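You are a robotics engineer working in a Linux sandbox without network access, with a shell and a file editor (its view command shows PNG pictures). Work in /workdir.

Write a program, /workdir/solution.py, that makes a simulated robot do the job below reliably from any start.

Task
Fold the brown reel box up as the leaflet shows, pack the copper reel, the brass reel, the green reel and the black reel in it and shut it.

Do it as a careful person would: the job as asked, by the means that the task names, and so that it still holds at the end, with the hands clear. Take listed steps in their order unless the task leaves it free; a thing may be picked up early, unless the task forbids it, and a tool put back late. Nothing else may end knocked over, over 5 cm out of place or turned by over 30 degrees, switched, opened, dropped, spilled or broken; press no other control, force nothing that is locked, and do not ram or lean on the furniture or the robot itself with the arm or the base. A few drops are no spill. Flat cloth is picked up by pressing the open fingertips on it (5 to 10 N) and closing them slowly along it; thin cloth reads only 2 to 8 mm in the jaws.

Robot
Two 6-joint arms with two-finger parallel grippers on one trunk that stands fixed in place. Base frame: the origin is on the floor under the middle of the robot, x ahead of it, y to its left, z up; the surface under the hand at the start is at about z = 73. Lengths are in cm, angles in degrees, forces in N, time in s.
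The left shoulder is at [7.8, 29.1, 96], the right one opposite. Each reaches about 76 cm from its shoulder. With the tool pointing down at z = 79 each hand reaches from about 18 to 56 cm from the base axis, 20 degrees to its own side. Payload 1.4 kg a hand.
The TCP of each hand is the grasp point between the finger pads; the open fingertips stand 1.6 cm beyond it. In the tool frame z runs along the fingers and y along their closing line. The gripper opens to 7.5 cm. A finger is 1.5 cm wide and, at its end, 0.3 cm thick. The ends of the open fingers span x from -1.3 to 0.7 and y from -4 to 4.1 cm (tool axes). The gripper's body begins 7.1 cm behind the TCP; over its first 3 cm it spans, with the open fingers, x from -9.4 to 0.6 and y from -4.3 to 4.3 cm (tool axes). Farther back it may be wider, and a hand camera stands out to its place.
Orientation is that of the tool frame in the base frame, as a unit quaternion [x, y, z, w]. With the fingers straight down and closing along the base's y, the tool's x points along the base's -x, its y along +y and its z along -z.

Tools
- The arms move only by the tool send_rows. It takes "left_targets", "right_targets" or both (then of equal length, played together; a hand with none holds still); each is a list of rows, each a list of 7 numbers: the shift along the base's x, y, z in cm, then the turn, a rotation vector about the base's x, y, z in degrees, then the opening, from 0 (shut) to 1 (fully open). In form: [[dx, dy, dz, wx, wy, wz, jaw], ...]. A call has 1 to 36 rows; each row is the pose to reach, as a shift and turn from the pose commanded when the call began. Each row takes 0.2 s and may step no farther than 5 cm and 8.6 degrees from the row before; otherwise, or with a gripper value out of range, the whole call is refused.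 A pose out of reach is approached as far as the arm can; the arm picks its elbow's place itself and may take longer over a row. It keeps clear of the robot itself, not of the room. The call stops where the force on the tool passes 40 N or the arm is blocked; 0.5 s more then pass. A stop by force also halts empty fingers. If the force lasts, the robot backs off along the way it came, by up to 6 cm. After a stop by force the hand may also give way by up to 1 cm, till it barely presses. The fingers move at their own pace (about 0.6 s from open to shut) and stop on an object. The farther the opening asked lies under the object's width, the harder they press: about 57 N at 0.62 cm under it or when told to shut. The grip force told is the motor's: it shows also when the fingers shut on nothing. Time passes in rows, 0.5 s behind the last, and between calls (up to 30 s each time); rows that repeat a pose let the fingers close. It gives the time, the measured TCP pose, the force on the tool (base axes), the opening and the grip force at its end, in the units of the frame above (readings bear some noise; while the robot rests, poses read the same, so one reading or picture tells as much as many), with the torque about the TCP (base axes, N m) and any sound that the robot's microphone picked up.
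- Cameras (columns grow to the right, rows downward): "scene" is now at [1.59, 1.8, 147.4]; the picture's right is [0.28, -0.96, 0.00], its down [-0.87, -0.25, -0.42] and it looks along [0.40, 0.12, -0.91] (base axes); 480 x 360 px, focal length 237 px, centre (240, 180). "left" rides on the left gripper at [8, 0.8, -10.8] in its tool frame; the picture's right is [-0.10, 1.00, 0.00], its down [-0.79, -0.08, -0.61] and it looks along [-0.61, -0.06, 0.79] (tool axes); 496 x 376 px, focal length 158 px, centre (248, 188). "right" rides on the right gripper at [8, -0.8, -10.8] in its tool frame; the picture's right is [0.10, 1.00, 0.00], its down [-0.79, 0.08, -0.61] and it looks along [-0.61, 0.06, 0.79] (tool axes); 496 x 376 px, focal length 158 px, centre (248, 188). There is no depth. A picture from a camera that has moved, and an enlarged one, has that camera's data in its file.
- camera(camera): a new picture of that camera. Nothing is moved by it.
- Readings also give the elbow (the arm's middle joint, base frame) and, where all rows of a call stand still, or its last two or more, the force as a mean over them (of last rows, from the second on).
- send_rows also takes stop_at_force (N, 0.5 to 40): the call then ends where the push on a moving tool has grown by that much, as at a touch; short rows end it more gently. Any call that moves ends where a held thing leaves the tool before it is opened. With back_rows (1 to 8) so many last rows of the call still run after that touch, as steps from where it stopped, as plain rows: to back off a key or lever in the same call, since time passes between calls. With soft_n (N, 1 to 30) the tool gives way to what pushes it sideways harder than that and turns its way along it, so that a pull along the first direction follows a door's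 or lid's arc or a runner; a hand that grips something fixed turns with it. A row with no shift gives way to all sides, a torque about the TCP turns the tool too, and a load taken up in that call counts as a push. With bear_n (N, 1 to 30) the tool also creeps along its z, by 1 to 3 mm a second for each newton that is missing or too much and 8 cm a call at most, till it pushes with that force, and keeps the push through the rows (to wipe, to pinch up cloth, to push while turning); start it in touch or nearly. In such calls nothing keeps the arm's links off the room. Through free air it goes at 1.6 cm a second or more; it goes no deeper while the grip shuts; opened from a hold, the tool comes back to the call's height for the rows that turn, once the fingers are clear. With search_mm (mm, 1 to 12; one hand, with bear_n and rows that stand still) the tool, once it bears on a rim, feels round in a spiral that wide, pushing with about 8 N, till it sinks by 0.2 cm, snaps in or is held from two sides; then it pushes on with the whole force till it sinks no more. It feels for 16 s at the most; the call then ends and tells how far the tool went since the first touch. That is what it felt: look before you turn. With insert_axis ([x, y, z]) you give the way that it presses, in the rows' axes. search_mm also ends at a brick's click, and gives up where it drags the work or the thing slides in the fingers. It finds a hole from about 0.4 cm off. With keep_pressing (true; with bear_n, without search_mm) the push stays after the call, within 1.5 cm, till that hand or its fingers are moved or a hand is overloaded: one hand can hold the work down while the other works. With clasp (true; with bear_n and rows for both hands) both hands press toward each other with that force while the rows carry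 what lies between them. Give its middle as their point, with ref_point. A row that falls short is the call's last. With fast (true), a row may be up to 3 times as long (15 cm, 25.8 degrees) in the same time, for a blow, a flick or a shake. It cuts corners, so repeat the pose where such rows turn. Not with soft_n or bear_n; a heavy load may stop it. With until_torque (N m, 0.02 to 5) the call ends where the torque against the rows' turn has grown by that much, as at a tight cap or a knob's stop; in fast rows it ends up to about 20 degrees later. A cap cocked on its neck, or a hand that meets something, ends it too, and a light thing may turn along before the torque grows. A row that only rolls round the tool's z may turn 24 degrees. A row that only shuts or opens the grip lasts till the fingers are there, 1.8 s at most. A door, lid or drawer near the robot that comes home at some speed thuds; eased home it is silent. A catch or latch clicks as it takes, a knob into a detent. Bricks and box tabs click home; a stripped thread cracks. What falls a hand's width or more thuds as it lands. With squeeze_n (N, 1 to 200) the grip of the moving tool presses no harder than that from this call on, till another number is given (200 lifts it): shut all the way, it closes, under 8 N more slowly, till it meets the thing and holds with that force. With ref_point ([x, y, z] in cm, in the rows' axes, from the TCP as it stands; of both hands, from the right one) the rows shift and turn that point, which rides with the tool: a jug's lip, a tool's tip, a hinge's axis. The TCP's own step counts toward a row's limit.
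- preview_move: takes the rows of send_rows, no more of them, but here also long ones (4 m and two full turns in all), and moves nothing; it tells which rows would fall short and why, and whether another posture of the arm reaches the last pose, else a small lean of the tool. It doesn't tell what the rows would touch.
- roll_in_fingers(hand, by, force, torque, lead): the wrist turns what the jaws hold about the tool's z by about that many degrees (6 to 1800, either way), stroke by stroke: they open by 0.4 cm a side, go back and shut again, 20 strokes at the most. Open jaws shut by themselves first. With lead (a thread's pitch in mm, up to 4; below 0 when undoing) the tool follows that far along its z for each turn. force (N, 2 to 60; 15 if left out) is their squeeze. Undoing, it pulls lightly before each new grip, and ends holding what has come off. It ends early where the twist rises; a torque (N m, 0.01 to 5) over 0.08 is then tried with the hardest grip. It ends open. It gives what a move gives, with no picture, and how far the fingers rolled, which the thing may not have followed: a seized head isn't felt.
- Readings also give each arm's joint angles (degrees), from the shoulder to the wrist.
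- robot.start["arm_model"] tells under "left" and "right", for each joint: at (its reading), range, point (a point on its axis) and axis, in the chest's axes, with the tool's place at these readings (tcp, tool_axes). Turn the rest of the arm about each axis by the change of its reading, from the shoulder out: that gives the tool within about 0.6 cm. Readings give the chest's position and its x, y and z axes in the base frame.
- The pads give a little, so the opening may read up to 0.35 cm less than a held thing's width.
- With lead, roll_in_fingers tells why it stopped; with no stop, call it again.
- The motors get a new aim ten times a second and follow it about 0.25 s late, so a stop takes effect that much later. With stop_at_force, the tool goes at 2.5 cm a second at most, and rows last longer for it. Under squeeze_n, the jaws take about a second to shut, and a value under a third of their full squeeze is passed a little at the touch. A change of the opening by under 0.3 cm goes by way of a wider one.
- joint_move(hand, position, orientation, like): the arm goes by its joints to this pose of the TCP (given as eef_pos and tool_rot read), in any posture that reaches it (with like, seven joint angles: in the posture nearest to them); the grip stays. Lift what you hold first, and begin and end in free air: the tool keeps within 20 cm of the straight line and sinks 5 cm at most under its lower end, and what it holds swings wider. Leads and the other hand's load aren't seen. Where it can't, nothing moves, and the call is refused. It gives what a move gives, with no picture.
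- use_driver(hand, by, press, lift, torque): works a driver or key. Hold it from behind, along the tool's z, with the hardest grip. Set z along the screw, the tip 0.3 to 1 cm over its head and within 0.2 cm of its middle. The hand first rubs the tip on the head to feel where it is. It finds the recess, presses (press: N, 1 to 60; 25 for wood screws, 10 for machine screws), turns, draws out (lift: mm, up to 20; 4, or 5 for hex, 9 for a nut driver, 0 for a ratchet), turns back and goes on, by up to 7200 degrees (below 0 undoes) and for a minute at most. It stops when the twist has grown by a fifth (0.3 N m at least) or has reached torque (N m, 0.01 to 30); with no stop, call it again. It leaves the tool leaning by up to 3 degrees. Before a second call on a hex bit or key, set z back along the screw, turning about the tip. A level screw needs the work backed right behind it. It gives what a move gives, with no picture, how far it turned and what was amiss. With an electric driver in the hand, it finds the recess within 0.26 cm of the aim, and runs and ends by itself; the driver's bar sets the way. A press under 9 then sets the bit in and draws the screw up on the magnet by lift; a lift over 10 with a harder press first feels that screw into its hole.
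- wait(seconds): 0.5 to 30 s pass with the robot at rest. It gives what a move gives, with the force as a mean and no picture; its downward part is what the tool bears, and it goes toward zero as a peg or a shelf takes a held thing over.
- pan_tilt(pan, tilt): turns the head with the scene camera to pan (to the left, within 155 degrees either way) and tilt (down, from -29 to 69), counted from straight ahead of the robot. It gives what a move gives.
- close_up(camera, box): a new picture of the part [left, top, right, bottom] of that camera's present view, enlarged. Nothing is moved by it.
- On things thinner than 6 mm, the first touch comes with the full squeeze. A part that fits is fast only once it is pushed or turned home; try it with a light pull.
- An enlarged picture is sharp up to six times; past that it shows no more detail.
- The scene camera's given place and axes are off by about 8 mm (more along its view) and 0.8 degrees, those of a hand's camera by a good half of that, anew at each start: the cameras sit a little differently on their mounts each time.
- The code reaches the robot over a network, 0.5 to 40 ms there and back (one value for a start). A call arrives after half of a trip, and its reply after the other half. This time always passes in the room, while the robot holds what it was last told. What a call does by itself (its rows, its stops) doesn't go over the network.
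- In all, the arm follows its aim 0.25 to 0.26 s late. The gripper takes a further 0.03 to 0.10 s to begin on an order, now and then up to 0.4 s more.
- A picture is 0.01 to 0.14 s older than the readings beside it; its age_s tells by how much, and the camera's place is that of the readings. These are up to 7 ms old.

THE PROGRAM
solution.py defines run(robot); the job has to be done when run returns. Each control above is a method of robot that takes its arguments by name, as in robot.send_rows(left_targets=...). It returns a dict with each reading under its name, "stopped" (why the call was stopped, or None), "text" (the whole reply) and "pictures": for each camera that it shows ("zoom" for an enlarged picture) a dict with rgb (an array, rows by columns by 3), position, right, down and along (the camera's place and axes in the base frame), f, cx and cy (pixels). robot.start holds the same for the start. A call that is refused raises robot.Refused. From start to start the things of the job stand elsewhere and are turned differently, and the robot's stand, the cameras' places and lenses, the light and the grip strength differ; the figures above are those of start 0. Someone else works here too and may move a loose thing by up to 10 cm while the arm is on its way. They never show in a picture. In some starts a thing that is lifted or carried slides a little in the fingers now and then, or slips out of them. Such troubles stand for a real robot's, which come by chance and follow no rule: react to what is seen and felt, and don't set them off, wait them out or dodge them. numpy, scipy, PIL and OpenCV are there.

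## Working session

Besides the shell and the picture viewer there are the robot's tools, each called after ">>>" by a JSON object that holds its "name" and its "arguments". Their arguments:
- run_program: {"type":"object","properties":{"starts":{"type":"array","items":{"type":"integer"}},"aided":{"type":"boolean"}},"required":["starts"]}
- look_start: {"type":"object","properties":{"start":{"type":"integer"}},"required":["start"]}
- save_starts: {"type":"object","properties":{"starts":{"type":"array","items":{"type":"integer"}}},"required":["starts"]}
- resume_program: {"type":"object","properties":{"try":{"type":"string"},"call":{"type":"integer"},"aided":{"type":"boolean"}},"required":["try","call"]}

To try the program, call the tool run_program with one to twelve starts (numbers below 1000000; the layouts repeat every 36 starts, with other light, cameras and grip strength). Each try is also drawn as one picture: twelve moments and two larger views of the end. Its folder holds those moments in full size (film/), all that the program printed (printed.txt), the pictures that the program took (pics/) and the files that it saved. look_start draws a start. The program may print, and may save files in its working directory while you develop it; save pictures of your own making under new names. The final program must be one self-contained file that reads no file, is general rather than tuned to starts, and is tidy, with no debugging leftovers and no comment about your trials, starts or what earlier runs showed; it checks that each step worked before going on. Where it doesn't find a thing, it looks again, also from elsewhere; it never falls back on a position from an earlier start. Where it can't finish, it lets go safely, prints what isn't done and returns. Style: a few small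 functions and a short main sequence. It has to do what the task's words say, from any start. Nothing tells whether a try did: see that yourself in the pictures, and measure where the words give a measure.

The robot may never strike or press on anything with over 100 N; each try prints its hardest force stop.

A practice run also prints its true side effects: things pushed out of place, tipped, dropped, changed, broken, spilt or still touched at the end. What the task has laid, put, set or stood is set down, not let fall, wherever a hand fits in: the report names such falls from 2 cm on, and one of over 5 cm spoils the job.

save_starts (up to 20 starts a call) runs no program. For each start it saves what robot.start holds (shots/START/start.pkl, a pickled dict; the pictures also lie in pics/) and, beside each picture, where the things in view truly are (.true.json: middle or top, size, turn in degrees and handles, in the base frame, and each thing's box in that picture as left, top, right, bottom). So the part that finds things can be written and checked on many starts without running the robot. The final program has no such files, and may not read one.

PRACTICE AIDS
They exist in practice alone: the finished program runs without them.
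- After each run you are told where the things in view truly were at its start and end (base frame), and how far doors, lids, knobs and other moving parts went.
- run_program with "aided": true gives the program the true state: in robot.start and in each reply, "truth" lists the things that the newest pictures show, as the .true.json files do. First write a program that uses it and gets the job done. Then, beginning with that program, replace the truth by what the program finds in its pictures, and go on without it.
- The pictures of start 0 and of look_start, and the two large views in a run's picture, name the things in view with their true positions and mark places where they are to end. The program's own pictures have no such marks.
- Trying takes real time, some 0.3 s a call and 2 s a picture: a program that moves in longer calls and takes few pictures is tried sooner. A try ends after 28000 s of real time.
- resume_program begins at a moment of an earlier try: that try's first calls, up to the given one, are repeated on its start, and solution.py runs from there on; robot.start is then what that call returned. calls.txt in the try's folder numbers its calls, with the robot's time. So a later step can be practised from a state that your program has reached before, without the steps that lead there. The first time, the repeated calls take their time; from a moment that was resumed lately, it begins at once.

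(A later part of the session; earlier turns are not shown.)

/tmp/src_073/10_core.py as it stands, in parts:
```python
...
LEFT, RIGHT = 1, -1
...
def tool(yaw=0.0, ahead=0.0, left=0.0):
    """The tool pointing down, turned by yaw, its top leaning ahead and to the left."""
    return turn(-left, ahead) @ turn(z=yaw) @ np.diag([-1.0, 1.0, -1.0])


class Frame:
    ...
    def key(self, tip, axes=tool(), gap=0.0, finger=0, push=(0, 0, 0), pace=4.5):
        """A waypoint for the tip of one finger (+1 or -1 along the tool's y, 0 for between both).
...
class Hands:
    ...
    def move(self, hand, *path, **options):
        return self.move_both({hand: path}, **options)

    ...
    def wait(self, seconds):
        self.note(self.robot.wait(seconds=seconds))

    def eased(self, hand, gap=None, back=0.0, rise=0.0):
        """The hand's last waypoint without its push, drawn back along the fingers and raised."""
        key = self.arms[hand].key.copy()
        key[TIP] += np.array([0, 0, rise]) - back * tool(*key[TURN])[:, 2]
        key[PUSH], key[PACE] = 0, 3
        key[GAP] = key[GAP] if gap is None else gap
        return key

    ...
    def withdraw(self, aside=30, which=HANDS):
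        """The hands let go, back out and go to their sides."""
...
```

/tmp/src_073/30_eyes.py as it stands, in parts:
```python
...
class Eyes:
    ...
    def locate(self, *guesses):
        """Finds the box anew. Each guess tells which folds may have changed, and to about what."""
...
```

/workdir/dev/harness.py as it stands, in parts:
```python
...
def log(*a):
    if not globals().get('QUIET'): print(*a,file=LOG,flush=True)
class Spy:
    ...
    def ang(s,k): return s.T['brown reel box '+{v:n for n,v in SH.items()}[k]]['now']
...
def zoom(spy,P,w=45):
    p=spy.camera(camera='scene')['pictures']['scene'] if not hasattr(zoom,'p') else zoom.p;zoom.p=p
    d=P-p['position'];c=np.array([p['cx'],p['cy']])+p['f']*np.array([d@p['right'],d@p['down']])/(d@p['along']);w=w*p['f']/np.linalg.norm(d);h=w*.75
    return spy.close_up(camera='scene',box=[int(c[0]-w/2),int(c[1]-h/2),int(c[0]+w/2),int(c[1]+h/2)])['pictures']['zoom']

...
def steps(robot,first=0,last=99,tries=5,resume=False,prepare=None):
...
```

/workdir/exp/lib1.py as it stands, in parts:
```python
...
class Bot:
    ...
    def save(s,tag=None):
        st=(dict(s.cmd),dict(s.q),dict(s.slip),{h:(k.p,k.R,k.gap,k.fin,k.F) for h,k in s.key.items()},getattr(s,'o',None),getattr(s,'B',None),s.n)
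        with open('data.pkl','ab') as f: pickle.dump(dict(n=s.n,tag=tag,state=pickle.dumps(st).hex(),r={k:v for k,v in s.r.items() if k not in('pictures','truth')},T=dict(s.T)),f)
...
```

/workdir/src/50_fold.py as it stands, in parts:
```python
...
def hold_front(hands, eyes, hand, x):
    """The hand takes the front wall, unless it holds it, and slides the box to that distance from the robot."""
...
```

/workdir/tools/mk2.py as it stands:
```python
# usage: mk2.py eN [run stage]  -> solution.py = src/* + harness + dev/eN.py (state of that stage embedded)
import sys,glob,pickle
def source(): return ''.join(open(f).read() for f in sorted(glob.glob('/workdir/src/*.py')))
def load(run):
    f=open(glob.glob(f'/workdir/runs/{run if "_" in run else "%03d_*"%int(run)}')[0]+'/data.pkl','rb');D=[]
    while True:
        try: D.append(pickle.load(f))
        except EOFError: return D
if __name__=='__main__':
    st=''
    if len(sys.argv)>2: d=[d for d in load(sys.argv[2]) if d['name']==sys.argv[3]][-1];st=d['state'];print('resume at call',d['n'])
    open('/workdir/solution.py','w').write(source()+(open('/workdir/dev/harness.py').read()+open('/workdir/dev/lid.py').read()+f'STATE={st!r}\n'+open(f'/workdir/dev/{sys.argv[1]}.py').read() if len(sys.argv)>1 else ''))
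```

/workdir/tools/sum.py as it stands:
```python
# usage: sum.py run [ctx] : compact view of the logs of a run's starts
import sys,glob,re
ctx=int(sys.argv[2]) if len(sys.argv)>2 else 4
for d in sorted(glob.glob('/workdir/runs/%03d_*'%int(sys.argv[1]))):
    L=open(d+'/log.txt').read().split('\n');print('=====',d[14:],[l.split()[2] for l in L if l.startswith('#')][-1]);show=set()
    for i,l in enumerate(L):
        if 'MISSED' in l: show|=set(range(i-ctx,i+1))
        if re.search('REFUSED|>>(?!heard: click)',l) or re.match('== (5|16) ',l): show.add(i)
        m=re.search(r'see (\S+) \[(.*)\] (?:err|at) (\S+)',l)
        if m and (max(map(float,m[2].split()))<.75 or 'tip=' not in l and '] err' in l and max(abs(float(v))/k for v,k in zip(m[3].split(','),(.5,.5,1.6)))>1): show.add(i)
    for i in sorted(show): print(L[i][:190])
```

>>> {"name": "run_program", "arguments": {"starts": [85,92,94,95,96,97,98,99]}}

```text
start 85: the program ran to its end; ended at 468 s after 237 calls; force stops 0; side effects: none; picture: runs/073_start85/film.png
truly, at the start (base frame, cm): brown reel box middle [34.9, -4.5, 73.1], turned -83.0 degrees; copper reel middle [31.3, -38.3, 74.0], turned -14.0 degrees; brown reel box inside top [35.1, -4.5, 73.3], turned -83.0 degrees; brass reel middle [32.4, 15.5, 74.0], turned -79.0 degrees; green reel middle [46.7, -29.7, 74.0], turned 2.0 degrees; black reel middle [43.8, 14.9, 74.0], turned 82.0 degrees; brown reel box right side middle [36.4, -16.1, 73.1], turned to 0.0 degrees (shut 90.0, open 0.0); brown reel box right front ear middle [27.2, -17.3, 73.1], turned to -0.0 degrees (shut 90.0, open 0.0); brown reel box left front ear middle [24.3, 6.0, 73.1], turned to -0.0 degrees (shut 90.0, open 0.0); brown reel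 box left side middle [33.4, 7.1, 73.1], turned to 0.0 degrees (shut 90.0, open 0.0); brown reel box right back ear middle [45.5, -15.0, 73.1], turned to 0.0 degrees (shut 90.0, open 0.0); brown reel box front wall middle [25.8, -5.7, 73.1], turned to -0.0 degrees (shut 90.0, open 0.0); brown reel box wall top middle [22.9, -6.0, 73.1], turned to -0.0 degrees (shut 90.0, open 0.0); brown reel box inner wall middle [20.1, -6.4, 73.1], turned to -0.0 degrees (shut 90.0, open 0.0); brown reel box left back ear middle [42.5, 8.3, 73.1], turned to 0.0 degrees (shut 90.0, open 0.0); brown reel box back wall middle [44.1, -3.3, 73.1], turned to -0.0 degrees (shut 90.0, open 0.0)
truly, at the end (base frame, cm): brown reel box middle [35.4, -1.0, 73.1], turned 7.0 degrees; black reel middle [33.5, -3.5, 74.3], turned 178.0 degrees; slide block middle [43.0, -43.5, 73.8], turned 0.0 degrees; wire guide middle [28.5, -67.5, 74.8], turned -90.0 degrees; wire guide middle [28.5, -73.0, 74.8], turned -90.0 degrees; clamp bar middle [21.5, -72.0, 73.6], turned 0.0 degrees; axle pin middle [29.4, -79.5, 76.3], turned -90.0 degrees; axle pin middle [33.2, -79.5, 76.3], turned -90.0 degrees; axle pin middle [37.0, -79.5, 76.3], turned -90.0 degrees; pin rack middle [37.0, -79.5, 74.3], turned -90.0 degrees; axle pin middle [40.8, -79.5, 76.3], turned -90.0 degrees; steel thumb nut middle [21.5, -80.5, 73.7], turned -90.0 degrees; axle pin middle [44.6, -79.5, 76.3], turned -90.0 degrees; grooved roller middle [28.0, -87.5, 73.7], turned -90.0 degrees; grooved roller middle [36.6, -87.5, 73.7], turned -90.0 degrees; leaflet middle [65.9, -70.0, 86.3], turned -90.0 degrees
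truly, parts that move: brown reel box right side turns from 90 (shut) to 0 (open) degrees: 0 at the start, 0 to 147.2 on the way, 89.6 at the end; brown reel box right front ear turns from 90 (shut) to 0 (open) degrees: -0 at the start, -29.2 to 140.1 on the way, 89.6 at the end; brown reel box left front ear turns from 90 (shut) to 0 (open) degrees: -0 at the start, -17.1 to 140.4 on the way, 89.6 at the end; brown reel box left side turns from 90 (shut) to 0 (open) degrees: 0 at the start, 0 to 142.4 on the way, 89.5 at the end; brown reel box right back ear turns from 90 (shut) to 0 (open) degrees: 0 at the start, -29.2 to 152.2 on the way, 89.5 at the end; brown reel box front wall turns from 90 (shut) to 0 (open) degrees: -0 at the start, -0 to 90.3 on the way, 89.5 at the end; brown reel box wall top turns from 90 (shut) to 0 (open) degrees: -0 at the start, -0 to 84.1 on the way, 79.9 at the end; brown reel box inner wall turns from 90 (shut) to 0 (open) degrees: -0 at the start, -0 to 108.1 on the way, 99.1 at the end
True []

start 92: the program ran to its end; ended at 539 s after 280 calls; force stops 0; side effects: none; picture: runs/073_start92/film.png
truly, at the start (base frame, cm): brown reel box middle [37.8, -14.6, 73.1], turned -115.0 degrees; copper reel middle [30.2, -41.1, 74.0], turned -97.0 degrees; brown reel box inside top [37.9, -14.6, 73.3], turned -115.0 degrees; brass reel middle [26.6, 11.9, 74.0], turned 171.0 degrees; green reel middle [36.5, -33.5, 74.0], turned -28.0 degrees; black reel middle [51.1, 7.6, 74.0], turned 12.0 degrees; brown reel box left front ear middle [34.4, 0.0, 73.1], turned to -0.0 degrees (shut 90.0, open 0.0); brown reel box inner wall middle [24.2, -8.1, 73.1], turned to -0.0 degrees (shut 90.0, open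 0.0); brown reel box wall top middle [26.8, -9.4, 73.1], turned to -0.0 degrees (shut 90.0, open 0.0); brown reel box front wall middle [29.4, -10.6, 73.1], turned to -0.0 degrees (shut 90.0, open 0.0); brown reel box left side middle [42.8, -4.0, 73.1], turned to 0.0 degrees (shut 90.0, open 0.0); brown reel box right side middle [32.7, -25.2, 73.1], turned to 0.0 degrees (shut 90.0, open 0.0); brown reel box right front ear middle [24.4, -21.2, 73.1], turned to -0.0 degrees (shut 90.0, open 0.0); brown reel box right back ear middle [41.0, -29.1, 73.1], turned to 0.0 degrees (shut 90.0, open 0.0); brown reel box left back ear middle [51.1, -7.9, 73.1], turned to 0.0 degrees (shut 90.0, open 0.0); brown reel box back wall middle [46.1, -18.5, 73.1], turned to -0.0 degrees (shut 90.0, open 0.0)
truly, at the end (base frame, cm): brown reel box middle [36.3, -1.6, 73.1], turned 8.0 degrees; brown reel box inside top [36.2, -1.4, 73.3], turned 8.0 degrees; brass reel middle [31.3, 0.5, 74.3], turned -32.0 degrees; green reel middle [38.5, 1.9, 74.3], turned 70.0 degrees; black reel middle [34.3, -3.6, 74.3], turned 110.0 degrees; slide block middle [48.0, -48.5, 73.8], turned 0.0 degrees; wire guide middle [33.5, -72.5, 74.8], turned -90.0 degrees; clamp bar middle [26.5, -77.0, 73.6], turned 0.0 degrees; wire guide middle [33.5, -78.0, 74.8], turned -90.0 degrees; axle pin middle [34.4, -84.5, 76.3], turned -90.0 degrees; axle pin middle [38.2, -84.5, 76.3], turned -90.0 degrees; steel thumb nut middle [26.5, -85.5, 73.7], turned -90.0 degrees; axle pin middle [42.0, -84.5, 76.3], turned -90.0 degrees; pin rack middle [42.0, -84.5, 74.3], turned -90.0 degrees; axle pin middle [45.8, -84.5, 76.3], turned -90.0 degrees; axle pin middle [49.6, -84.5, 76.3], turned -90.0 degrees
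truly, parts that move: brown reel box left front ear turns from 90 (shut) to 0 (open) degrees: -0 at the start, -25.1 to 142.3 on the way, 89.6 at the end; brown reel box inner wall turns from 90 (shut) to 0 (open) degrees: -0 at the start, -0 to 108.7 on the way, 101.4 at the end; brown reel box wall top turns from 90 (shut) to 0 (open) degrees: -0 at the start, -0 to 81.4 on the way, 77.6 at the end; brown reel box front wall turns from 90 (shut) to 0 (open) degrees: -0 at the start, -0 to 90.3 on the way, 89.6 at the end; brown reel box left side turns from 90 (shut) to 0 (open) degrees: 0 at the start, -0.1 to 145.4 on the way, 88.7 at the end; brown reel box right side turns from 90 (shut) to 0 (open) degrees: 0 at the start, 0 to 141.3 on the way, 88.6 at the end; brown reel box right front ear turns from 90 (shut) to 0 (open) degrees: -0 at the start, -13.8 to 135.8 on the way, 89.6 at the end; brown reel box right back ear turns from 90 (shut) to 0 (open) degrees: 0 at the start, -13.8 to 152.2 on the way, 91.8 at the end
True ['1:stopped in row 3 (left hand)']

start 94: the program ran to its end; ended at 480 s after 244 calls; force stops 0; side effects: none; picture: runs/073_start94/film.png
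truly, at the start (base frame, cm): brown reel box middle [40.1, -4.3, 73.1], turned -109.0 degrees; copper reel middle [41.1, -25.7, 74.0], turned 144.0 degrees; brown reel box inside top [40.3, -4.3, 73.3], turned -109.0 degrees; brass reel middle [50.7, 23.5, 74.0], turned -136.0 degrees; green reel middle [60.3, -24.7, 74.0], turned -160.0 degrees; black reel middle [37.0, 17.5, 74.0], turned -72.0 degrees; brown reel box left front ear middle [35.1, 9.8, 73.1], turned to -0.0 degrees (shut 90.0, open 0.0); brown reel box wall top middle [28.6, -0.3, 73.1], turned to -0.0 degrees (shut 90.0, open 0.0); brown reel box inner wall middle [25.9, 0.6, 73.1], turned to -0.0 degrees (shut 90.0, open 0.0); brown reel box front wall middle [31.4, -1.3, 73.1], turned to -0.0 degrees (shut 90.0, open 0.0); brown reel box left side middle [43.9, 6.8, 73.1], turned to 0.0 degrees (shut 90.0, open 0.0); brown reel box right front ear middle [27.5, -12.3, 73.1], turned to -0.0 degrees (shut 90.0, open 0.0); brown reel box right side middle [36.3, -15.3, 73.1], turned to 0.0 degrees (shut 90.0, open 0.0); brown reel box right back ear middle [45.0, -18.3, 73.1], turned to 0.0 degrees (shut 90.0, open 0.0); brown reel box left back ear middle [52.6, 3.8, 73.1], turned to 0.0 degrees (shut 90.0, open 0.0); brown reel box back wall middle [48.8, -7.3, 73.1], turned to -0.0 degrees (shut 90.0, open 0.0)
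truly, at the end (base frame, cm): brown reel box middle [35.8, -1.9, 73.1], turned 8.0 degrees; copper reel middle [40.4, -3.3, 74.3], turned -117.0 degrees; brown reel box inside top [35.8, -1.7, 73.3], turned 8.0 degrees; brass reel middle [31.1, 0.6, 74.3], turned -38.0 degrees; green reel middle [37.4, 1.5, 74.3], turned -63.0 degrees; black reel middle [33.8, -4.2, 74.3], turned 25.0 degrees; wire guide middle [38.5, -62.5, 74.8], turned -90.0 degrees; clamp bar middle [31.5, -67.0, 73.6], turned 0.0 degrees; wire guide middle [38.5, -68.0, 74.8], turned -90.0 degrees; axle pin middle [39.4, -74.5, 76.3], turned -90.0 degrees; steel thumb nut middle [31.5, -75.5, 73.7], turned -90.0 degrees; axle pin middle [43.2, -74.5, 76.3], turned -90.0 degrees; slide block middle [53.0, -38.5, 73.8], turned 0.0 degrees; axle pin middle [47.0, -74.5, 76.3], turned -90.0 degrees; pin rack middle [47.0, -74.5, 74.3], turned -90.0 degrees; axle pin middle [50.8, -74.5, 76.3], turned -90.0 degrees
truly, parts that move: brown reel box left front ear turns from 90 (shut) to 0 (open) degrees: -0 at the start, -18.7 to 142.4 on the way, 89.6 at the end; brown reel box wall top turns from 90 (shut) to 0 (open) degrees: -0 at the start, -0 to 80.6 on the way, 76.8 at the end; brown reel box inner wall turns from 90 (shut) to 0 (open) degrees: -0 at the start, -0 to 109.5 on the way, 102.2 at the end; brown reel box front wall turns from 90 (shut) to 0 (open) degrees: -0 at the start, -0.4 to 90.4 on the way, 89.6 at the end; brown reel box left side turns from 90 (shut) to 0 (open) degrees: 0 at the start, 0 to 143 on the way, 90 at the end; brown reel box right front ear turns from 90 (shut) to 0 (open) degrees: -0 at the start, -27.9 to 136.4 on the way, 89.6 at the end; brown reel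 box right side turns from 90 (shut) to 0 (open) degrees: 0 at the start, 0 to 146.7 on the way, 89.6 at the end; brown reel box right back ear turns from 90 (shut) to 0 (open) degrees: 0 at the start, -27.9 to 153.1 on the way, 89.5 at the end
True []

start 95: the program ran to its end; ended at 505 s after 253 calls; force stops 0; side effects: none; picture: runs/073_start95/film.png
truly, at the start (base frame, cm): brown reel box middle [43.2, -3.9, 73.1], turned -76.0 degrees; copper reel middle [45.8, -30.4, 74.0], turned -130.0 degrees; brown reel box inside top [43.4, -3.9, 73.3], turned -76.0 degrees; brass reel middle [45.1, 20.3, 74.0], turned -52.0 degrees; green reel middle [57.2, -31.0, 74.0], turned -23.0 degrees; black reel middle [30.9, 22.1, 74.0], turned 6.0 degrees; brown reel box left front ear middle [31.4, 5.2, 73.1], turned to -0.0 degrees (shut 90.0, open 0.0); brown reel box left side middle [40.4, 7.4, 73.1], turned to 0.0 degrees (shut 90.0, open 0.0); brown reel box front wall middle [34.3, -6.1, 73.1], turned to -0.0 degrees (shut 90.0, open 0.0); brown reel box wall top middle [31.5, -6.8, 73.1], turned to -0.0 degrees (shut 90.0, open 0.0); brown reel box inner wall middle [28.7, -7.5, 73.1], turned to -0.0 degrees (shut 90.0, open 0.0); brown reel box left back ear middle [49.3, 9.6, 73.1], turned to 0.0 degrees (shut 90.0, open 0.0); clamp bar middle [36.5, -67.0, 73.6], turned 0.0 degrees; wire guide middle [43.5, -62.5, 74.8], turned -90.0 degrees; wire guide middle [43.5, -68.0, 74.8], turned -90.0 degrees; brown reel box back wall middle [52.2, -1.7, 73.1], turned to -0.0 degrees (shut 90.0, open 0.0)
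truly, at the end (base frame, cm): brown reel box middle [35.8, -2.5, 73.1], turned 8.0 degrees; copper reel middle [40.4, -3.6, 74.3], turned -33.0 degrees; green reel middle [37.3, 1.0, 74.3], turned 74.0 degrees; black reel middle [33.8, -4.8, 74.3], turned 134.0 degrees; wire guide middle [43.5, -62.5, 74.8], turned -90.0 degrees; clamp bar middle [36.5, -67.0, 73.6], turned 0.0 degrees; wire guide middle [43.5, -68.0, 74.8], turned -90.0 degrees; steel thumb nut middle [36.5, -75.5, 73.7], turned -90.0 degrees; axle pin middle [44.4, -74.5, 76.3], turned -90.0 degrees; axle pin middle [48.2, -74.5, 76.3], turned -90.0 degrees; slide block middle [58.0, -38.5, 73.8], turned 0.0 degrees; axle pin middle [52.0, -74.5, 76.3], turned -90.0 degrees; pin rack middle [52.0, -74.5, 74.3], turned -90.0 degrees; grooved roller middle [43.0, -82.5, 73.7], turned -90.0 degrees; grooved roller middle [51.6, -82.5, 73.7], turned -90.0 degrees; brown reel box wall top middle [36.7, -8.8, 78.3], turned to 77.9 degrees (shut 90.0, open 0.0)
truly, parts that move: brown reel box left front ear turns from 90 (shut) to 0 (open) degrees: -0 at the start, -17.8 to 142.6 on the way, 89.6 at the end; brown reel box left side turns from 90 (shut) to 0 (open) degrees: 0 at the start, -0.1 to 142.7 on the way, 89.7 at the end; brown reel box front wall turns from 90 (shut) to 0 (open) degrees: -0 at the start, -0 to 90.4 on the way, 89.6 at the end; brown reel box wall top turns from 90 (shut) to 0 (open) degrees: -0 at the start, -0.1 to 81.4 on the way, 77.9 at the end; brown reel box inner wall turns from 90 (shut) to 0 (open) degrees: -0 at the start, -0 to 111.4 on the way, 101.2 at the end; brown reel box left back ear turns from 90 (shut) to 0 (open) degrees: 0 at the start, -17.8 to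 153.1 on the way, 89.4 at the end; brown reel box back wall turns from 90 (shut) to 0 (open) degrees: -0 at the start, -5.4 to 90.5 on the way, 87.3 at the end; brown reel box right front ear turns from 90 (shut) to 0 (open) degrees: -0 at the start, -30.6 to 140.3 on the way, 89.6 at the end
True ['7:the panel is not in the jaws']

start 96: the program ran to its end; ended at 503 s after 256 calls; force stops 0; side effects: none; picture: runs/073_start96/film.png
truly, at the start (base frame, cm): brown reel box middle [44.8, -7.2, 73.1], turned -74.0 degrees; copper reel middle [48.5, -34.0, 74.0], turned -42.0 degrees; brown reel box inside top [45.0, -7.2, 73.3], turned -74.0 degrees; brass reel middle [50.4, 16.2, 74.0], turned 52.0 degrees; green reel middle [62.3, -27.8, 74.0], turned 96.0 degrees; black reel middle [40.2, 17.2, 74.0], turned -104.0 degrees; wire guide middle [43.5, -67.5, 74.8], turned -90.0 degrees; clamp bar middle [36.5, -72.0, 73.6], turned 0.0 degrees; wire guide middle [43.5, -73.0, 74.8], turned -90.0 degrees; brown reel box right front ear middle [39.3, -21.0, 73.1], turned to -0.0 degrees (shut 90.0, open 0.0); steel thumb nut middle [36.5, -80.5, 73.7], turned -90.0 degrees; axle pin middle [44.4, -79.5, 76.3], turned -90.0 degrees; slide block middle [58.0, -43.5, 73.8], turned 0.0 degrees; axle pin middle [48.2, -79.5, 76.3], turned -90.0 degrees
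truly, at the end (base frame, cm): brown reel box middle [36.0, -1.9, 73.1], turned 9.0 degrees; brown reel box inside top [36.0, -1.7, 73.3], turned 9.0 degrees; brass reel middle [31.1, 0.2, 74.3], turned 149.0 degrees; green reel middle [37.5, 1.6, 74.3], turned -166.0 degrees; black reel middle [33.9, -4.2, 74.3], turned -6.0 degrees; wire guide middle [43.5, -67.5, 74.8], turned -90.0 degrees; clamp bar middle [36.5, -72.0, 73.6], turned 0.0 degrees; wire guide middle [43.5, -73.0, 74.8], turned -90.0 degrees; slide block middle [58.0, -43.5, 73.8], turned 0.0 degrees; steel thumb nut middle [36.5, -80.5, 73.7], turned -90.0 degrees; axle pin middle [44.4, -79.5, 76.3], turned -90.0 degrees; axle pin middle [48.2, -79.5, 76.3], turned -90.0 degrees; axle pin middle [52.0, -79.5, 76.3], turned -90.0 degrees; pin rack middle [52.0, -79.5, 74.3], turned -90.0 degrees; axle pin middle [55.8, -79.5, 76.3], turned -90.0 degrees; grooved roller middle [43.0, -87.5, 73.7], turned -90.0 degrees
truly, parts that move: brown reel box right front ear turns from 90 (shut) to 0 (open) degrees: -0 at the start, -36.6 to 143.7 on the way, 89.6 at the end; brown reel box inner wall turns from 90 (shut) to 0 (open) degrees: -0 at the start, -0 to 110.7 on the way, 97.8 at the end; brown reel box wall top turns from 90 (shut) to 0 (open) degrees: -0 at the start, -0.1 to 85.8 on the way, 81.8 at the end; brown reel box front wall turns from 90 (shut) to 0 (open) degrees: -0 at the start, -0 to 90.4 on the way, 89.6 at the end; brown reel box left front ear turns from 90 (shut) to 0 (open) degrees: -0 at the start, -17.8 to 142.8 on the way, 89.6 at the end; brown reel box left side turns from 90 (shut) to 0 (open) degrees: 0 at the start, -0.1 to 142.7 on the way, 89 at the end; brown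 reel box right side turns from 90 (shut) to 0 (open) degrees: 0 at the start, 0 to 149 on the way, 89.5 at the end; brown reel box left back ear turns from 90 (shut) to 0 (open) degrees: 0 at the start, -17.8 to 153 on the way, 89.4 at the end
True []

start 97: the program ran to its end; ended at 502 s after 255 calls; force stops 0; side effects: none; picture: runs/073_start97/film.png
truly, at the start (base frame, cm): brown reel box middle [40.7, 1.8, 73.1], turned -117.0 degrees; copper reel middle [41.2, -24.7, 74.0], turned -121.0 degrees; brown reel box inside top [40.8, 1.7, 73.3], turned -117.0 degrees; brass reel middle [32.7, 19.4, 74.0], turned 17.0 degrees; green reel middle [23.6, -29.4, 74.0], turned -75.0 degrees; black reel middle [60.2, 19.0, 74.0], turned 97.0 degrees; brown reel box left front ear middle [37.7, 16.4, 73.1], turned to -0.0 degrees (shut 90.0, open 0.0); brown reel box left side middle [46.0, 12.2, 73.1], turned to 0.0 degrees (shut 90.0, open 0.0); brown reel box wall top middle [29.9, 7.3, 73.1], turned to -0.0 degrees (shut 90.0, open 0.0); brown reel box front wall middle [32.4, 6.0, 73.1], turned to -0.0 degrees (shut 90.0, open 0.0); brown reel box inner wall middle [27.3, 8.5, 73.1], turned to -0.0 degrees (shut 90.0, open 0.0); brown reel box right side middle [35.4, -8.7, 73.1], turned to 0.0 degrees (shut 90.0, open 0.0); brown reel box right front ear middle [27.1, -4.5, 73.1], turned to -0.0 degrees (shut 90.0, open 0.0); brown reel box right back ear middle [43.6, -12.8, 73.1], turned to 0.0 degrees (shut 90.0, open 0.0); brown reel box left back ear middle [54.1, 8.1, 73.1], turned to 0.0 degrees (shut 90.0, open 0.0); brown reel box back wall middle [48.9, -2.4, 73.1], turned to -0.0 degrees (shut 90.0, open 0.0)
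truly, at the end (base frame, cm): black reel middle [34.0, -4.0, 74.3], turned -166.0 degrees; wire guide middle [33.5, -62.5, 74.8], turned -90.0 degrees; clamp bar middle [26.5, -67.0, 73.6], turned 0.0 degrees; wire guide middle [33.5, -68.0, 74.8], turned -90.0 degrees; slide block middle [48.0, -38.5, 73.8], turned 0.0 degrees; axle pin middle [34.4, -74.5, 76.3], turned -90.0 degrees; axle pin middle [38.2, -74.5, 76.3], turned -90.0 degrees; steel thumb nut middle [26.5, -75.5, 73.7], turned -90.0 degrees; axle pin middle [42.0, -74.5, 76.3], turned -90.0 degrees; pin rack middle [42.0, -74.5, 74.3], turned -90.0 degrees; axle pin middle [45.8, -74.5, 76.3], turned -90.0 degrees; axle pin middle [49.6, -74.5, 76.3], turned -90.0 degrees; grooved roller middle [33.0, -82.5, 73.7], turned -90.0 degrees; grooved roller middle [41.6, -82.5, 73.7], turned -90.0 degrees; grooved roller middle [50.2, -82.5, 73.7], turned -90.0 degrees; grooved roller middle [37.3, -89.1, 73.7], turned -90.0 degrees
truly, parts that move: brown reel box left front ear turns from 90 (shut) to 0 (open) degrees: -0 at the start, -24.1 to 140 on the way, 89.6 at the end; brown reel box left side turns from 90 (shut) to 0 (open) degrees: 0 at the start, 0 to 145 on the way, 89.1 at the end; brown reel box wall top turns from 90 (shut) to 0 (open) degrees: -0 at the start, -0.1 to 81.4 on the way, 77.7 at the end; brown reel box front wall turns from 90 (shut) to 0 (open) degrees: -0 at the start, -0 to 90.3 on the way, 89.6 at the end; brown reel box inner wall turns from 90 (shut) to 0 (open) degrees: -0 at the start, -0 to 110.3 on the way, 101.5 at the end; brown reel box right side turns from 90 (shut) to 0 (open) degrees: 0 at the start, -0.1 to 147.1 on the way, 89.6 at the end; brown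 reel box right front ear turns from 90 (shut) to 0 (open) degrees: -0 at the start, -28.6 to 138.4 on the way, 89.6 at the end; brown reel box right back ear turns from 90 (shut) to 0 (open) degrees: 0 at the start, -28.5 to 152.8 on the way, 89.5 at the end
True []

start 98: the program ran to its end; ended at 474 s after 247 calls; force stops 0; side effects: none; picture: runs/073_start98/film.png
truly, at the start (base frame, cm): brown reel box middle [43.0, -2.9, 73.1], turned -89.0 degrees; copper reel middle [45.6, -26.3, 74.0], turned -117.0 degrees; brown reel box inside top [43.2, -2.8, 73.3], turned -89.0 degrees; brass reel middle [41.3, 21.7, 74.0], turned -142.0 degrees; green reel middle [33.0, -31.8, 74.0], turned 1.0 degrees; black reel middle [30.1, 18.5, 74.0], turned 86.0 degrees; brown reel box left front ear middle [33.6, 8.7, 73.1], turned to -0.0 degrees (shut 90.0, open 0.0); brown reel box left side middle [42.9, 8.9, 73.1], turned to 0.0 degrees (shut 90.0, open 0.0); brown reel box front wall middle [33.8, -3.0, 73.1], turned to -0.0 degrees (shut 90.0, open 0.0); brown reel box wall top middle [30.9, -3.0, 73.1], turned to -0.0 degrees (shut 90.0, open 0.0); brown reel box inner wall middle [28.0, -3.0, 73.1], turned to -0.0 degrees (shut 90.0, open 0.0); brown reel box right front ear middle [33.9, -14.7, 73.1], turned to -0.0 degrees (shut 90.0, open 0.0); brown reel box right side middle [43.1, -14.6, 73.1], turned to 0.0 degrees (shut 90.0, open 0.0); brown reel box left back ear middle [52.0, 8.9, 73.1], turned to 0.0 degrees (shut 90.0, open 0.0); brown reel box back wall middle [52.2, -2.7, 73.1], turned to -0.0 degrees (shut 90.0, open 0.0); brown reel box right back ear middle [52.3, -14.4, 73.1], turned to 0.0 degrees (shut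 90.0, open 0.0)
truly, at the end (base frame, cm): brown reel box middle [36.1, -2.7, 73.1], turned 7.0 degrees; green reel middle [37.8, 0.7, 74.3], turned 98.0 degrees; black reel middle [33.9, -5.0, 74.3], turned -132.0 degrees; wire guide middle [38.5, -62.5, 74.8], turned -90.0 degrees; clamp bar middle [31.5, -67.0, 73.6], turned 0.0 degrees; wire guide middle [38.5, -68.0, 74.8], turned -90.0 degrees; axle pin middle [39.4, -74.5, 76.3], turned -90.0 degrees; steel thumb nut middle [31.5, -75.5, 73.7], turned -90.0 degrees; slide block middle [53.0, -38.5, 73.8], turned 0.0 degrees; axle pin middle [43.2, -74.5, 76.3], turned -90.0 degrees; axle pin middle [47.0, -74.5, 76.3], turned -90.0 degrees; pin rack middle [47.0, -74.5, 74.3], turned -90.0 degrees; axle pin middle [50.8, -74.5, 76.3], turned -90.0 degrees; grooved roller middle [38.0, -82.5, 73.7], turned -90.0 degrees; axle pin middle [54.6, -74.5, 76.3], turned -90.0 degrees; grooved roller middle [46.6, -82.5, 73.7], turned -90.0 degrees
truly, parts that move: brown reel box left front ear turns from 90 (shut) to 0 (open) degrees: -0 at the start, -11.8 to 143.3 on the way, 89.6 at the end; brown reel box left side turns from 90 (shut) to 0 (open) degrees: 0 at the start, 0 to 140.3 on the way, 88.5 at the end; brown reel box front wall turns from 90 (shut) to 0 (open) degrees: -0 at the start, -0 to 90.5 on the way, 89.6 at the end; brown reel box wall top turns from 90 (shut) to 0 (open) degrees: -0 at the start, -0.1 to 81.3 on the way, 75.1 at the end; brown reel box inner wall turns from 90 (shut) to 0 (open) degrees: -0 at the start, -0 to 121.5 on the way, 103.8 at the end; brown reel box right front ear turns from 90 (shut) to 0 (open) degrees: -0 at the start, -17.8 to 138.3 on the way, 89.6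 at the end; brown reel box right side turns from 90 (shut) to 0 (open) degrees: 0 at the start, 0 to 142.7 on the way, 88.7 at the end; brown reel box left back ear turns from 90 (shut) to 0 (open) degrees: 0 at the start, -11.7 to 152.4 on the way, 89.6 at the end
True []

start 99: the program ran to its end; ended at 512 s after 261 calls; force stops 0; side effects: none; picture: runs/073_start99/film.png
truly, at the start (base frame, cm): brown reel box middle [45.5, 3.1, 73.1], turned -110.0 degrees; copper reel middle [47.8, -22.2, 74.0], turned 141.0 degrees; brown reel box inside top [45.6, 3.0, 73.3], turned -110.0 degrees; brass reel middle [31.2, 23.9, 74.0], turned 109.0 degrees; green reel middle [28.3, -17.6, 74.0], turned -129.0 degrees; black reel middle [55.5, 26.1, 74.0], turned -120.0 degrees; brown reel box inner wall middle [31.4, 8.2, 73.1], turned to -0.0 degrees (shut 90.0, open 0.0); brown reel box wall top middle [34.1, 7.3, 73.1], turned to -0.0 degrees (shut 90.0, open 0.0); brown reel box front wall middle [36.8, 6.3, 73.1], turned to -0.0 degrees (shut 90.0, open 0.0); brown reel box left front ear middle [40.9, 17.2, 73.1], turned to -0.0 degrees (shut 90.0, open 0.0); wire guide middle [38.5, -57.5, 74.8], turned -90.0 degrees; clamp bar middle [31.5, -62.0, 73.6], turned 0.0 degrees; brown reel box right front ear middle [32.7, -4.7, 73.1], turned to -0.0 degrees (shut 90.0, open 0.0); wire guide middle [38.5, -63.0, 74.8], turned -90.0 degrees; brown reel box left side middle [49.5, 14.0, 73.1], turned to 0.0 degrees (shut 90.0, open 0.0); axle pin middle [39.4, -69.5, 76.3], turned -90.0 degrees
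truly, at the end (base frame, cm): brown reel box middle [36.2, -2.9, 73.1], turned 7.0 degrees; black reel middle [34.2, -5.2, 74.3], turned -22.0 degrees; wire guide middle [38.5, -57.5, 74.8], turned -90.0 degrees; clamp bar middle [31.5, -62.0, 73.6], turned 0.0 degrees; wire guide middle [38.5, -63.0, 74.8], turned -90.0 degrees; axle pin middle [39.4, -69.5, 76.3], turned -90.0 degrees; steel thumb nut middle [31.5, -70.5, 73.7], turned -90.0 degrees; axle pin middle [43.2, -69.5, 76.3], turned -90.0 degrees; axle pin middle [47.0, -69.5, 76.3], turned -90.0 degrees; pin rack middle [47.0, -69.5, 74.3], turned -90.0 degrees; grooved roller middle [38.0, -77.5, 73.7], turned -90.0 degrees; slide block middle [53.0, -33.5, 73.8], turned 0.0 degrees; grooved roller middle [46.6, -77.5, 73.7], turned -90.0 degrees; grooved roller middle [42.3, -84.1, 73.7], turned -90.0 degrees; grooved roller middle [55.2, -77.5, 73.7], turned -90.0 degrees; brown reel box wall top middle [37.0, -9.2, 78.3], turned to 78.8 degrees (shut 90.0, open 0.0)
truly, parts that move: brown reel box inner wall turns from 90 (shut) to 0 (open) degrees: -0 at the start, -0 to 109.8 on the way, 100.4 at the end; brown reel box wall top turns from 90 (shut) to 0 (open) degrees: -0 at the start, -0 to 82.2 on the way, 78.8 at the end; brown reel box front wall turns from 90 (shut) to 0 (open) degrees: -0 at the start, -0 to 90.3 on the way, 89.6 at the end; brown reel box left front ear turns from 90 (shut) to 0 (open) degrees: -0 at the start, -14.2 to 142 on the way, 89.6 at the end; brown reel box right front ear turns from 90 (shut) to 0 (open) degrees: -0 at the start, -30.7 to 138.8 on the way, 89.6 at the end; brown reel box left side turns from 90 (shut) to 0 (open) degrees: 0 at the start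, 0 to 141.5 on the way, 88.7 at the end; brown reel box right side turns from 90 (shut) to 0 (open) degrees: 0 at the start, -0.1 to 147.5 on the way, 89.5 at the end; brown reel box right back ear turns from 90 (shut) to 0 (open) degrees: 0 at the start, -30.6 to 152.8 on the way, 89.4 at the end
True []
```

```bash
cd /workdir; python3 tools/sum.py 73 3
```

```text
===== 073_start85 t=467
== 5 (call 102) 
== 16 (call 237) 
===== 073_start92 t=538
#69 start_side t=107 |l F21 w5.85/5 
#70 start_side t=111 |l e-0.1,0.5,0.1 F19 w4.76/15 
#71 start_side t=112 |l e-0.1,1.0,0.4 F1 w4.29 >>stopped in row 3 (left hand): the held thing left the tool; the commanded pose is now the measured one 
!!! MISSED fold the left side up stopped in row 3 (left hand): the held thing left the tool; the commanded pose is now the measured one
== 5 (call 145) 
== 16 (call 280) 
===== 073_start94 t=480
== 5 (call 110) 
== 16 (call 244) 
===== 073_start95 t=505
== 5 (call 103) 
#128 raise_back t=266 |l F1 w0.00 
   see raise_back [0.94 0.94] at 31.5,-2.3,-0.4 BW=44/nan
#130 grip_panel t=270 |l e0.3,-0.3,1.0 F5 w0.00 
!!! MISSED raise the back wall and fold the flap the panel is not in the jaws
== 16 (call 253) 
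===== 073_start96 t=503
== 5 (call 122) 
== 16 (call 256) 
===== 073_start97 t=502
== 5 (call 121) 
== 16 (call 255) 
===== 073_start98 t=473
== 5 (call 103) 
== 16 (call 247) 
===== 073_start99 t=512
== 5 (call 127) 
== 16 (call 261) 
```

```bash
cd /workdir; ls runs/073_start85 runs/073_start85/film; cat > tools/ends.py <<'E'
# ends.py RUN : last zoom picture of each start -> pics/m.png
import sys,glob
from PIL import Image,ImageDraw
D=sorted(glob.glob('/workdir/runs/%03d_*'%int(sys.argv[1])));W,H,C=400,300,4
M=Image.new('RGB',(W*C,H*-(-len(D)//C)))
for i,d in enumerate(D):
    im=Image.open(sorted(glob.glob(d+'/pics/*zoom.png'))[-1]).convert('RGB').resize((W,H));ImageDraw.Draw(im).text((4,4),d[18:],fill='yellow');M.paste(im,(i%C*W,i//C*H))
M.save('/workdir/pics/m.png')
E
python3 tools/ends.py 73
```

```text
runs/073_start85:
calls.txt
data.pkl
film
film.png
log.txt
looks.pkl
pics
printed.txt
solution.py

runs/073_start85/film:
00_0s.png
01_28s.png
02_51s.png
03_68s.png
04_93s.png
05_122s.png
06_163s.png
07_207s.png
08_259s.png
09_305s.png
10_385s.png
11_468s.png
```

View /workdir/pics/m.png

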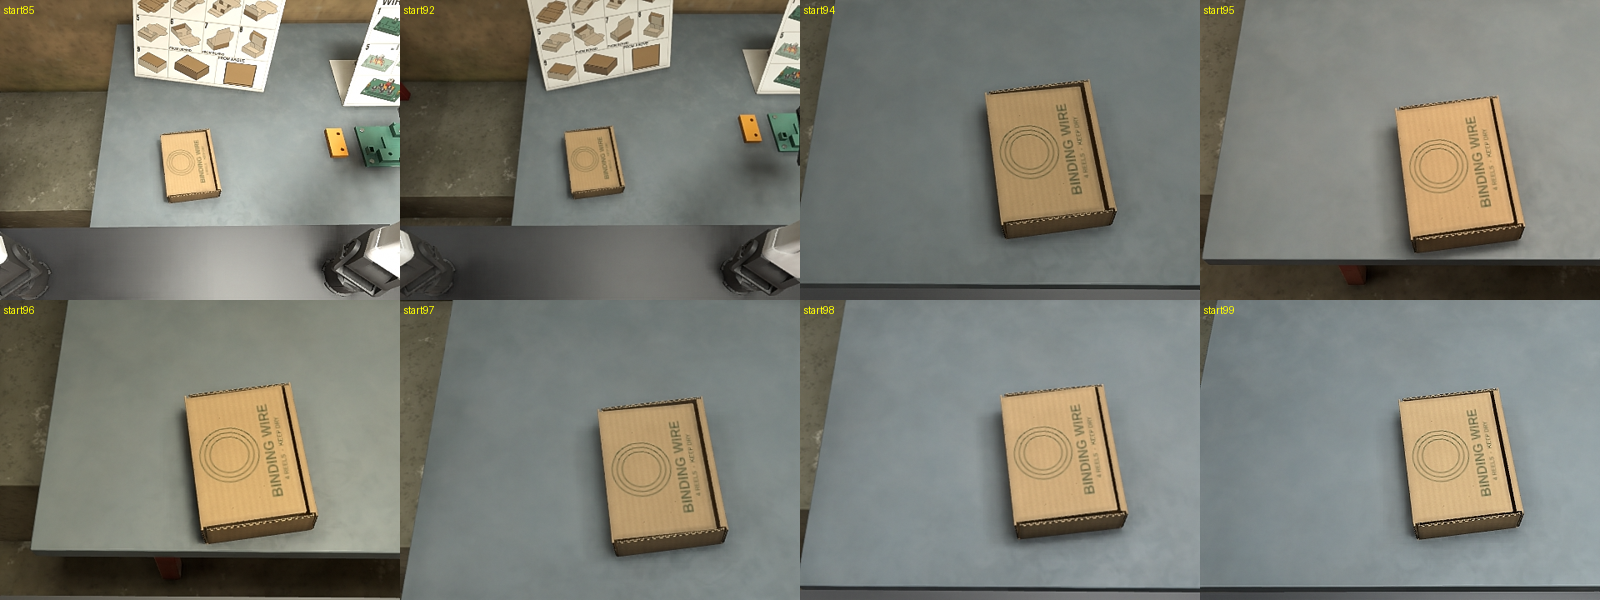

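View /workdir/runs/073_start98/film.png

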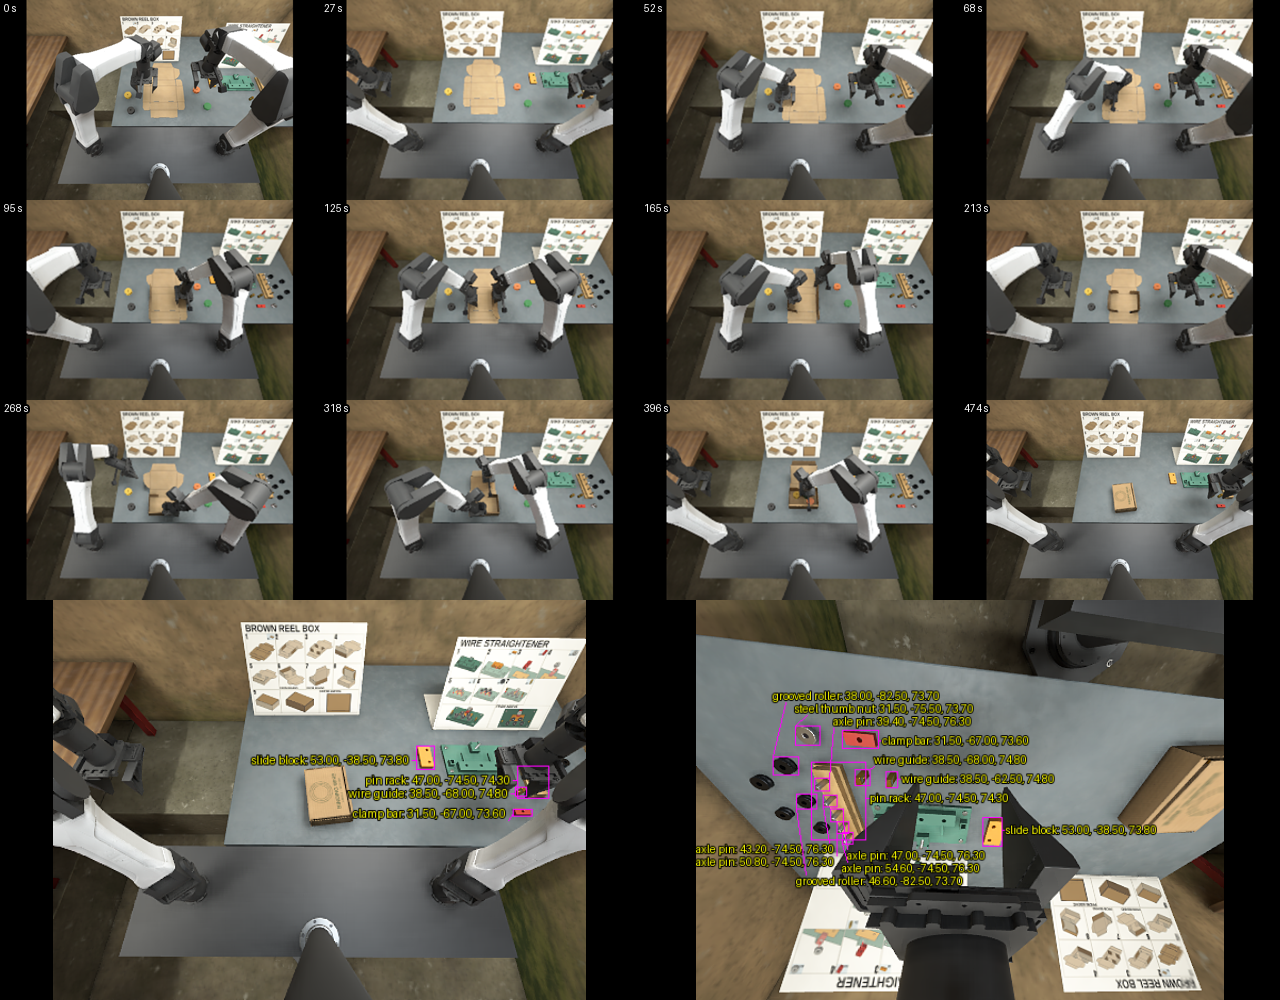

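```bash
cd /workdir; cat tools/moved.py; for d in runs/073_*; do echo $d; grep "reels" $d/log.txt | python3 -c "
import sys,re,numpy as np
P={}
for i,l in enumerate(sys.stdin):
    for n,x,y in re.findall(r'(\w\w)\(([-.\d]+),([-.\d]+)',l):
        p=np.array([float(x),float(y)])
        if n in P and np.linalg.norm(p-P[n])>1.6 and not(abs(p[0]-36)<7 and abs(p[1])<11): print('  ',i,n,P[n],p,end='')
        P[n]=p
print()"; grep -c "put_reel" $d/log.txt; done | paste - - -
cat > dev/e5.py <<'E'
def run(robot):
    def prepare(spy,hands,eyes):
        def at(height, down=0.0, pace=4.5):
            return box.key([u, -(5.2 + height / 4) * hand, height], tool(25 * hand, 10, -25 * hand), push=(0, 0, -down), pace=pace)
        hand=RIGHT;u=-6
        def L(): log('      ',[spy.ang(k) for k in('FW','WT','IW')])
        hold_front(hands, eyes, hand, 34);L()
        hands.move(hand, *[hands.eased(hand)] * 3, squeeze_n=10);L()
        box = eyes.locate()
        hands.move(-hand, at(9), at(6.6), at(5.5, 3, 0.4), at(5.4, 15),at(5.4,27));L()
        hands.move(hand, *[hands.eased(hand,1.2)] * 3);L()
        hands.wait(3);L()
        hands.move(-hand, at(5.4,10));L()
        hands.move(hand, *[hands.eased(hand,0)] * 2, squeeze_n=200);L()
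        hands.move(-hand, at(5.5), at(9),squeeze_n=200);L()
        hands.withdraw();L();hands.wait(10);L()
    steps(robot,6,6,resume=True,prepare=prepare)
E
python3 tools/mk2.py e5 067_start54 6
```

```text
import glob,re,sys,numpy as np
for d in sorted(glob.glob('/workdir/runs/%s/log.txt'%sys.argv[1])):
    P={};picks=0;out=[]
    for l in open(d):
        picks+='put_reel' in l
        if l.startswith('   reels'):
            N={n:np.array([float(x),float(y)]) for n,x,y in re.findall(r'(\w\w)\((\S+?),(\S+?),',l)}
            ch=[f'{n}{(N[n]-P[n]).round(1)}' for n in N if n in P and np.linalg.norm(N[n]-P[n])>.6]
            if len(ch)>picks//2: out.append(f'{ch} puts={picks//2}')
            P.update(N);picks=0
    print(d.split('/')[-2],out)
runs/073_start85	   3 bl [43.6 14.8] [49.8 19.8]	10
runs/073_start92	   3 br [26.6 11.8] [33.  15.6]   5 bl [50.8  7.4] [44.6 15.4]   15 br [38.4  2.4] [ 49.8 -48. ]	12
runs/073_start94	   1 br [52.2 23.6] [50.6 23.2]   11 gr [38.8 -4.4] [ 47.  -46.6]	8
runs/073_start95	   11 co [34.  -6.6] [ 21.6 -50.8]	8
runs/073_start96	   1 co [ 48.6 -32.2] [ 48.4 -33.8]   1 br [51.2 17.8] [50.4 16.2]   1 gr [ 62.4 -26. ] [ 62.  -27.6]   1 bl [40.8 18.8] [40.2 17. ]   3 br [50.4 16.2] [46.6 20.8]   13 co [34.  -8.4] [ 21.6 -49.8]	10
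runs/073_start97	   1 bl [58.8 17.6] [60.  18.8]   3 br [32.8 19.4] [27.6 24.2]   13 gr [38.2 -1. ] [ 41.8 -46.4]	10
runs/073_start98		8
runs/073_start99	   3 gr [ 28.4 -17.4] [ 26.8 -24.8]	10
resume at call 148
```

>>> {"name": "resume_program", "arguments": {"try": "067_start54", "call": 148, "aided": true}}

```text
start 54: the program ran to its end; ended at 335 s after 15 calls; force stops 0; side effects: none; picture: runs/074_start54/film.png
truly, at the start (base frame, cm): brown reel box middle [46.5, -13.1, 73.1], turned -95.0 degrees; copper reel middle [58.7, -30.1, 74.0], turned -158.0 degrees; brown reel box inside top [46.7, -13.2, 73.3], turned -95.0 degrees; brass reel middle [66.3, 11.6, 74.0], turned -110.0 degrees; green reel middle [31.8, -37.1, 74.0], turned 86.0 degrees; black reel middle [46.5, 11.7, 74.0], turned 93.0 degrees; brown reel box right front ear middle [36.2, -23.9, 73.1], turned to -0.0 degrees (shut 90.0, open 0.0); brown reel box inner wall middle [31.6, -11.7, 73.1], turned to -0.0 degrees (shut 90.0, open 0.0); brown reel box wall top middle [34.5, -12.0, 73.1], turned to -0.0 degrees (shut 90.0, open 0.0); brown reel box front wall middle [37.3, -12.3, 73.1], turned to -0.0 degrees (shut 90.0, open 0.0); brown reel box right side middle [45.4, -24.8, 73.1], turned to 0.0 degrees (shut 90.0, open 0.0); brown reel box right back ear middle [54.5, -25.7, 73.1], turned to 0.0 degrees (shut 90.0, open 0.0); brown reel box left front ear middle [38.4, -0.6, 73.1], turned to -0.0 degrees (shut 90.0, open 0.0); brown reel box back wall middle [55.7, -14.0, 73.1], turned to -0.0 degrees (shut 90.0, open 0.0); brown reel box left side middle [47.6, -1.5, 73.1], turned to 0.0 degrees (shut 90.0, open 0.0); brown reel box right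 lid wing middle [63.7, -25.4, 73.1], turned to 0.0 degrees (shut 90.0, open 0.0)
truly, at the end (base frame, cm): brown reel box middle [34.1, -4.4, 73.1], turned -90.0 degrees; copper reel middle [58.7, -30.1, 74.0], turned -158.0 degrees; brown reel box inside top [34.2, -4.4, 73.3], turned -90.0 degrees; brass reel middle [66.3, 11.6, 74.0], turned -110.0 degrees; green reel middle [31.8, -37.1, 74.0], turned 86.0 degrees; black reel middle [42.3, 16.1, 74.0], turned 93.0 degrees; brown reel box right side middle [34.0, -13.6, 75.7], turned to 89.3 degrees (shut 90.0, open 0.0); brown reel box right back ear middle [40.5, -10.7, 75.7], turned to 88.1 degrees (shut 90.0, open 0.0); brown reel box wall top middle [27.7, -4.3, 78.3], turned to 88.8 degrees (shut 90.0, open 0.0); brown reel box inner wall middle [28.1, -4.3, 75.8], turned to 90.4 degrees (shut 90.0, open 0.0); brown reel box front wall middle [27.4, -4.3, 75.7], turned to 89.4 degrees (shut 90.0, open 0.0); brown reel box left side middle [34.1, 4.8, 75.7], turned to 89.3 degrees (shut 90.0, open 0.0); brown reel box right lid wing middle [51.8, -15.1, 76.3], turned to 0.2 degrees (shut 90.0, open 0.0); brown reel box left front ear middle [27.8, 1.9, 75.7], turned to 89.6 degrees (shut 90.0, open 0.0); brown reel box back wall middle [43.2, -4.4, 73.9], turned to 15.9 degrees (shut 90.0, open 0.0); brown reel box left back ear middle [40.5, 1.9, 75.7], turned to 87.7 degrees (shut 90.0, open 0.0)
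truly, parts that move: brown reel box right front ear turns from 90 (shut) to 0 (open) degrees: -0 at the start, -27.9 to 135.9 on the way, 89.6 at the end; brown reel box inner wall turns from 90 (shut) to 0 (open) degrees: -0 at the start, -0 to 110.7 on the way, 90.4 at the end; brown reel box wall top turns from 90 (shut) to 0 (open) degrees: -0 at the start, -0 to 90.6 on the way, 88.8 at the end; brown reel box front wall turns from 90 (shut) to 0 (open) degrees: -0 at the start, -0 to 90.3 on the way, 89.4 at the end; brown reel box right side turns from 90 (shut) to 0 (open) degrees: 0 at the start, 0 to 146.3 on the way, 89.3 at the end; brown reel box right back ear turns from 90 (shut) to 0 (open) degrees: 0 at the start, -27.9 to 152.7 on the way, 88.1 at the end; brown reel box left front ear turns from 90 (shut) to 0 (open) degrees: -0 at the start, -20.9 to 141.9 on the way, 89.6 at the end; brown reel box back wall turns from 90 (shut) to 0 (open) degrees: -0 at the start, -4.5 to 40.5 on the way, 15.9 at the end
```

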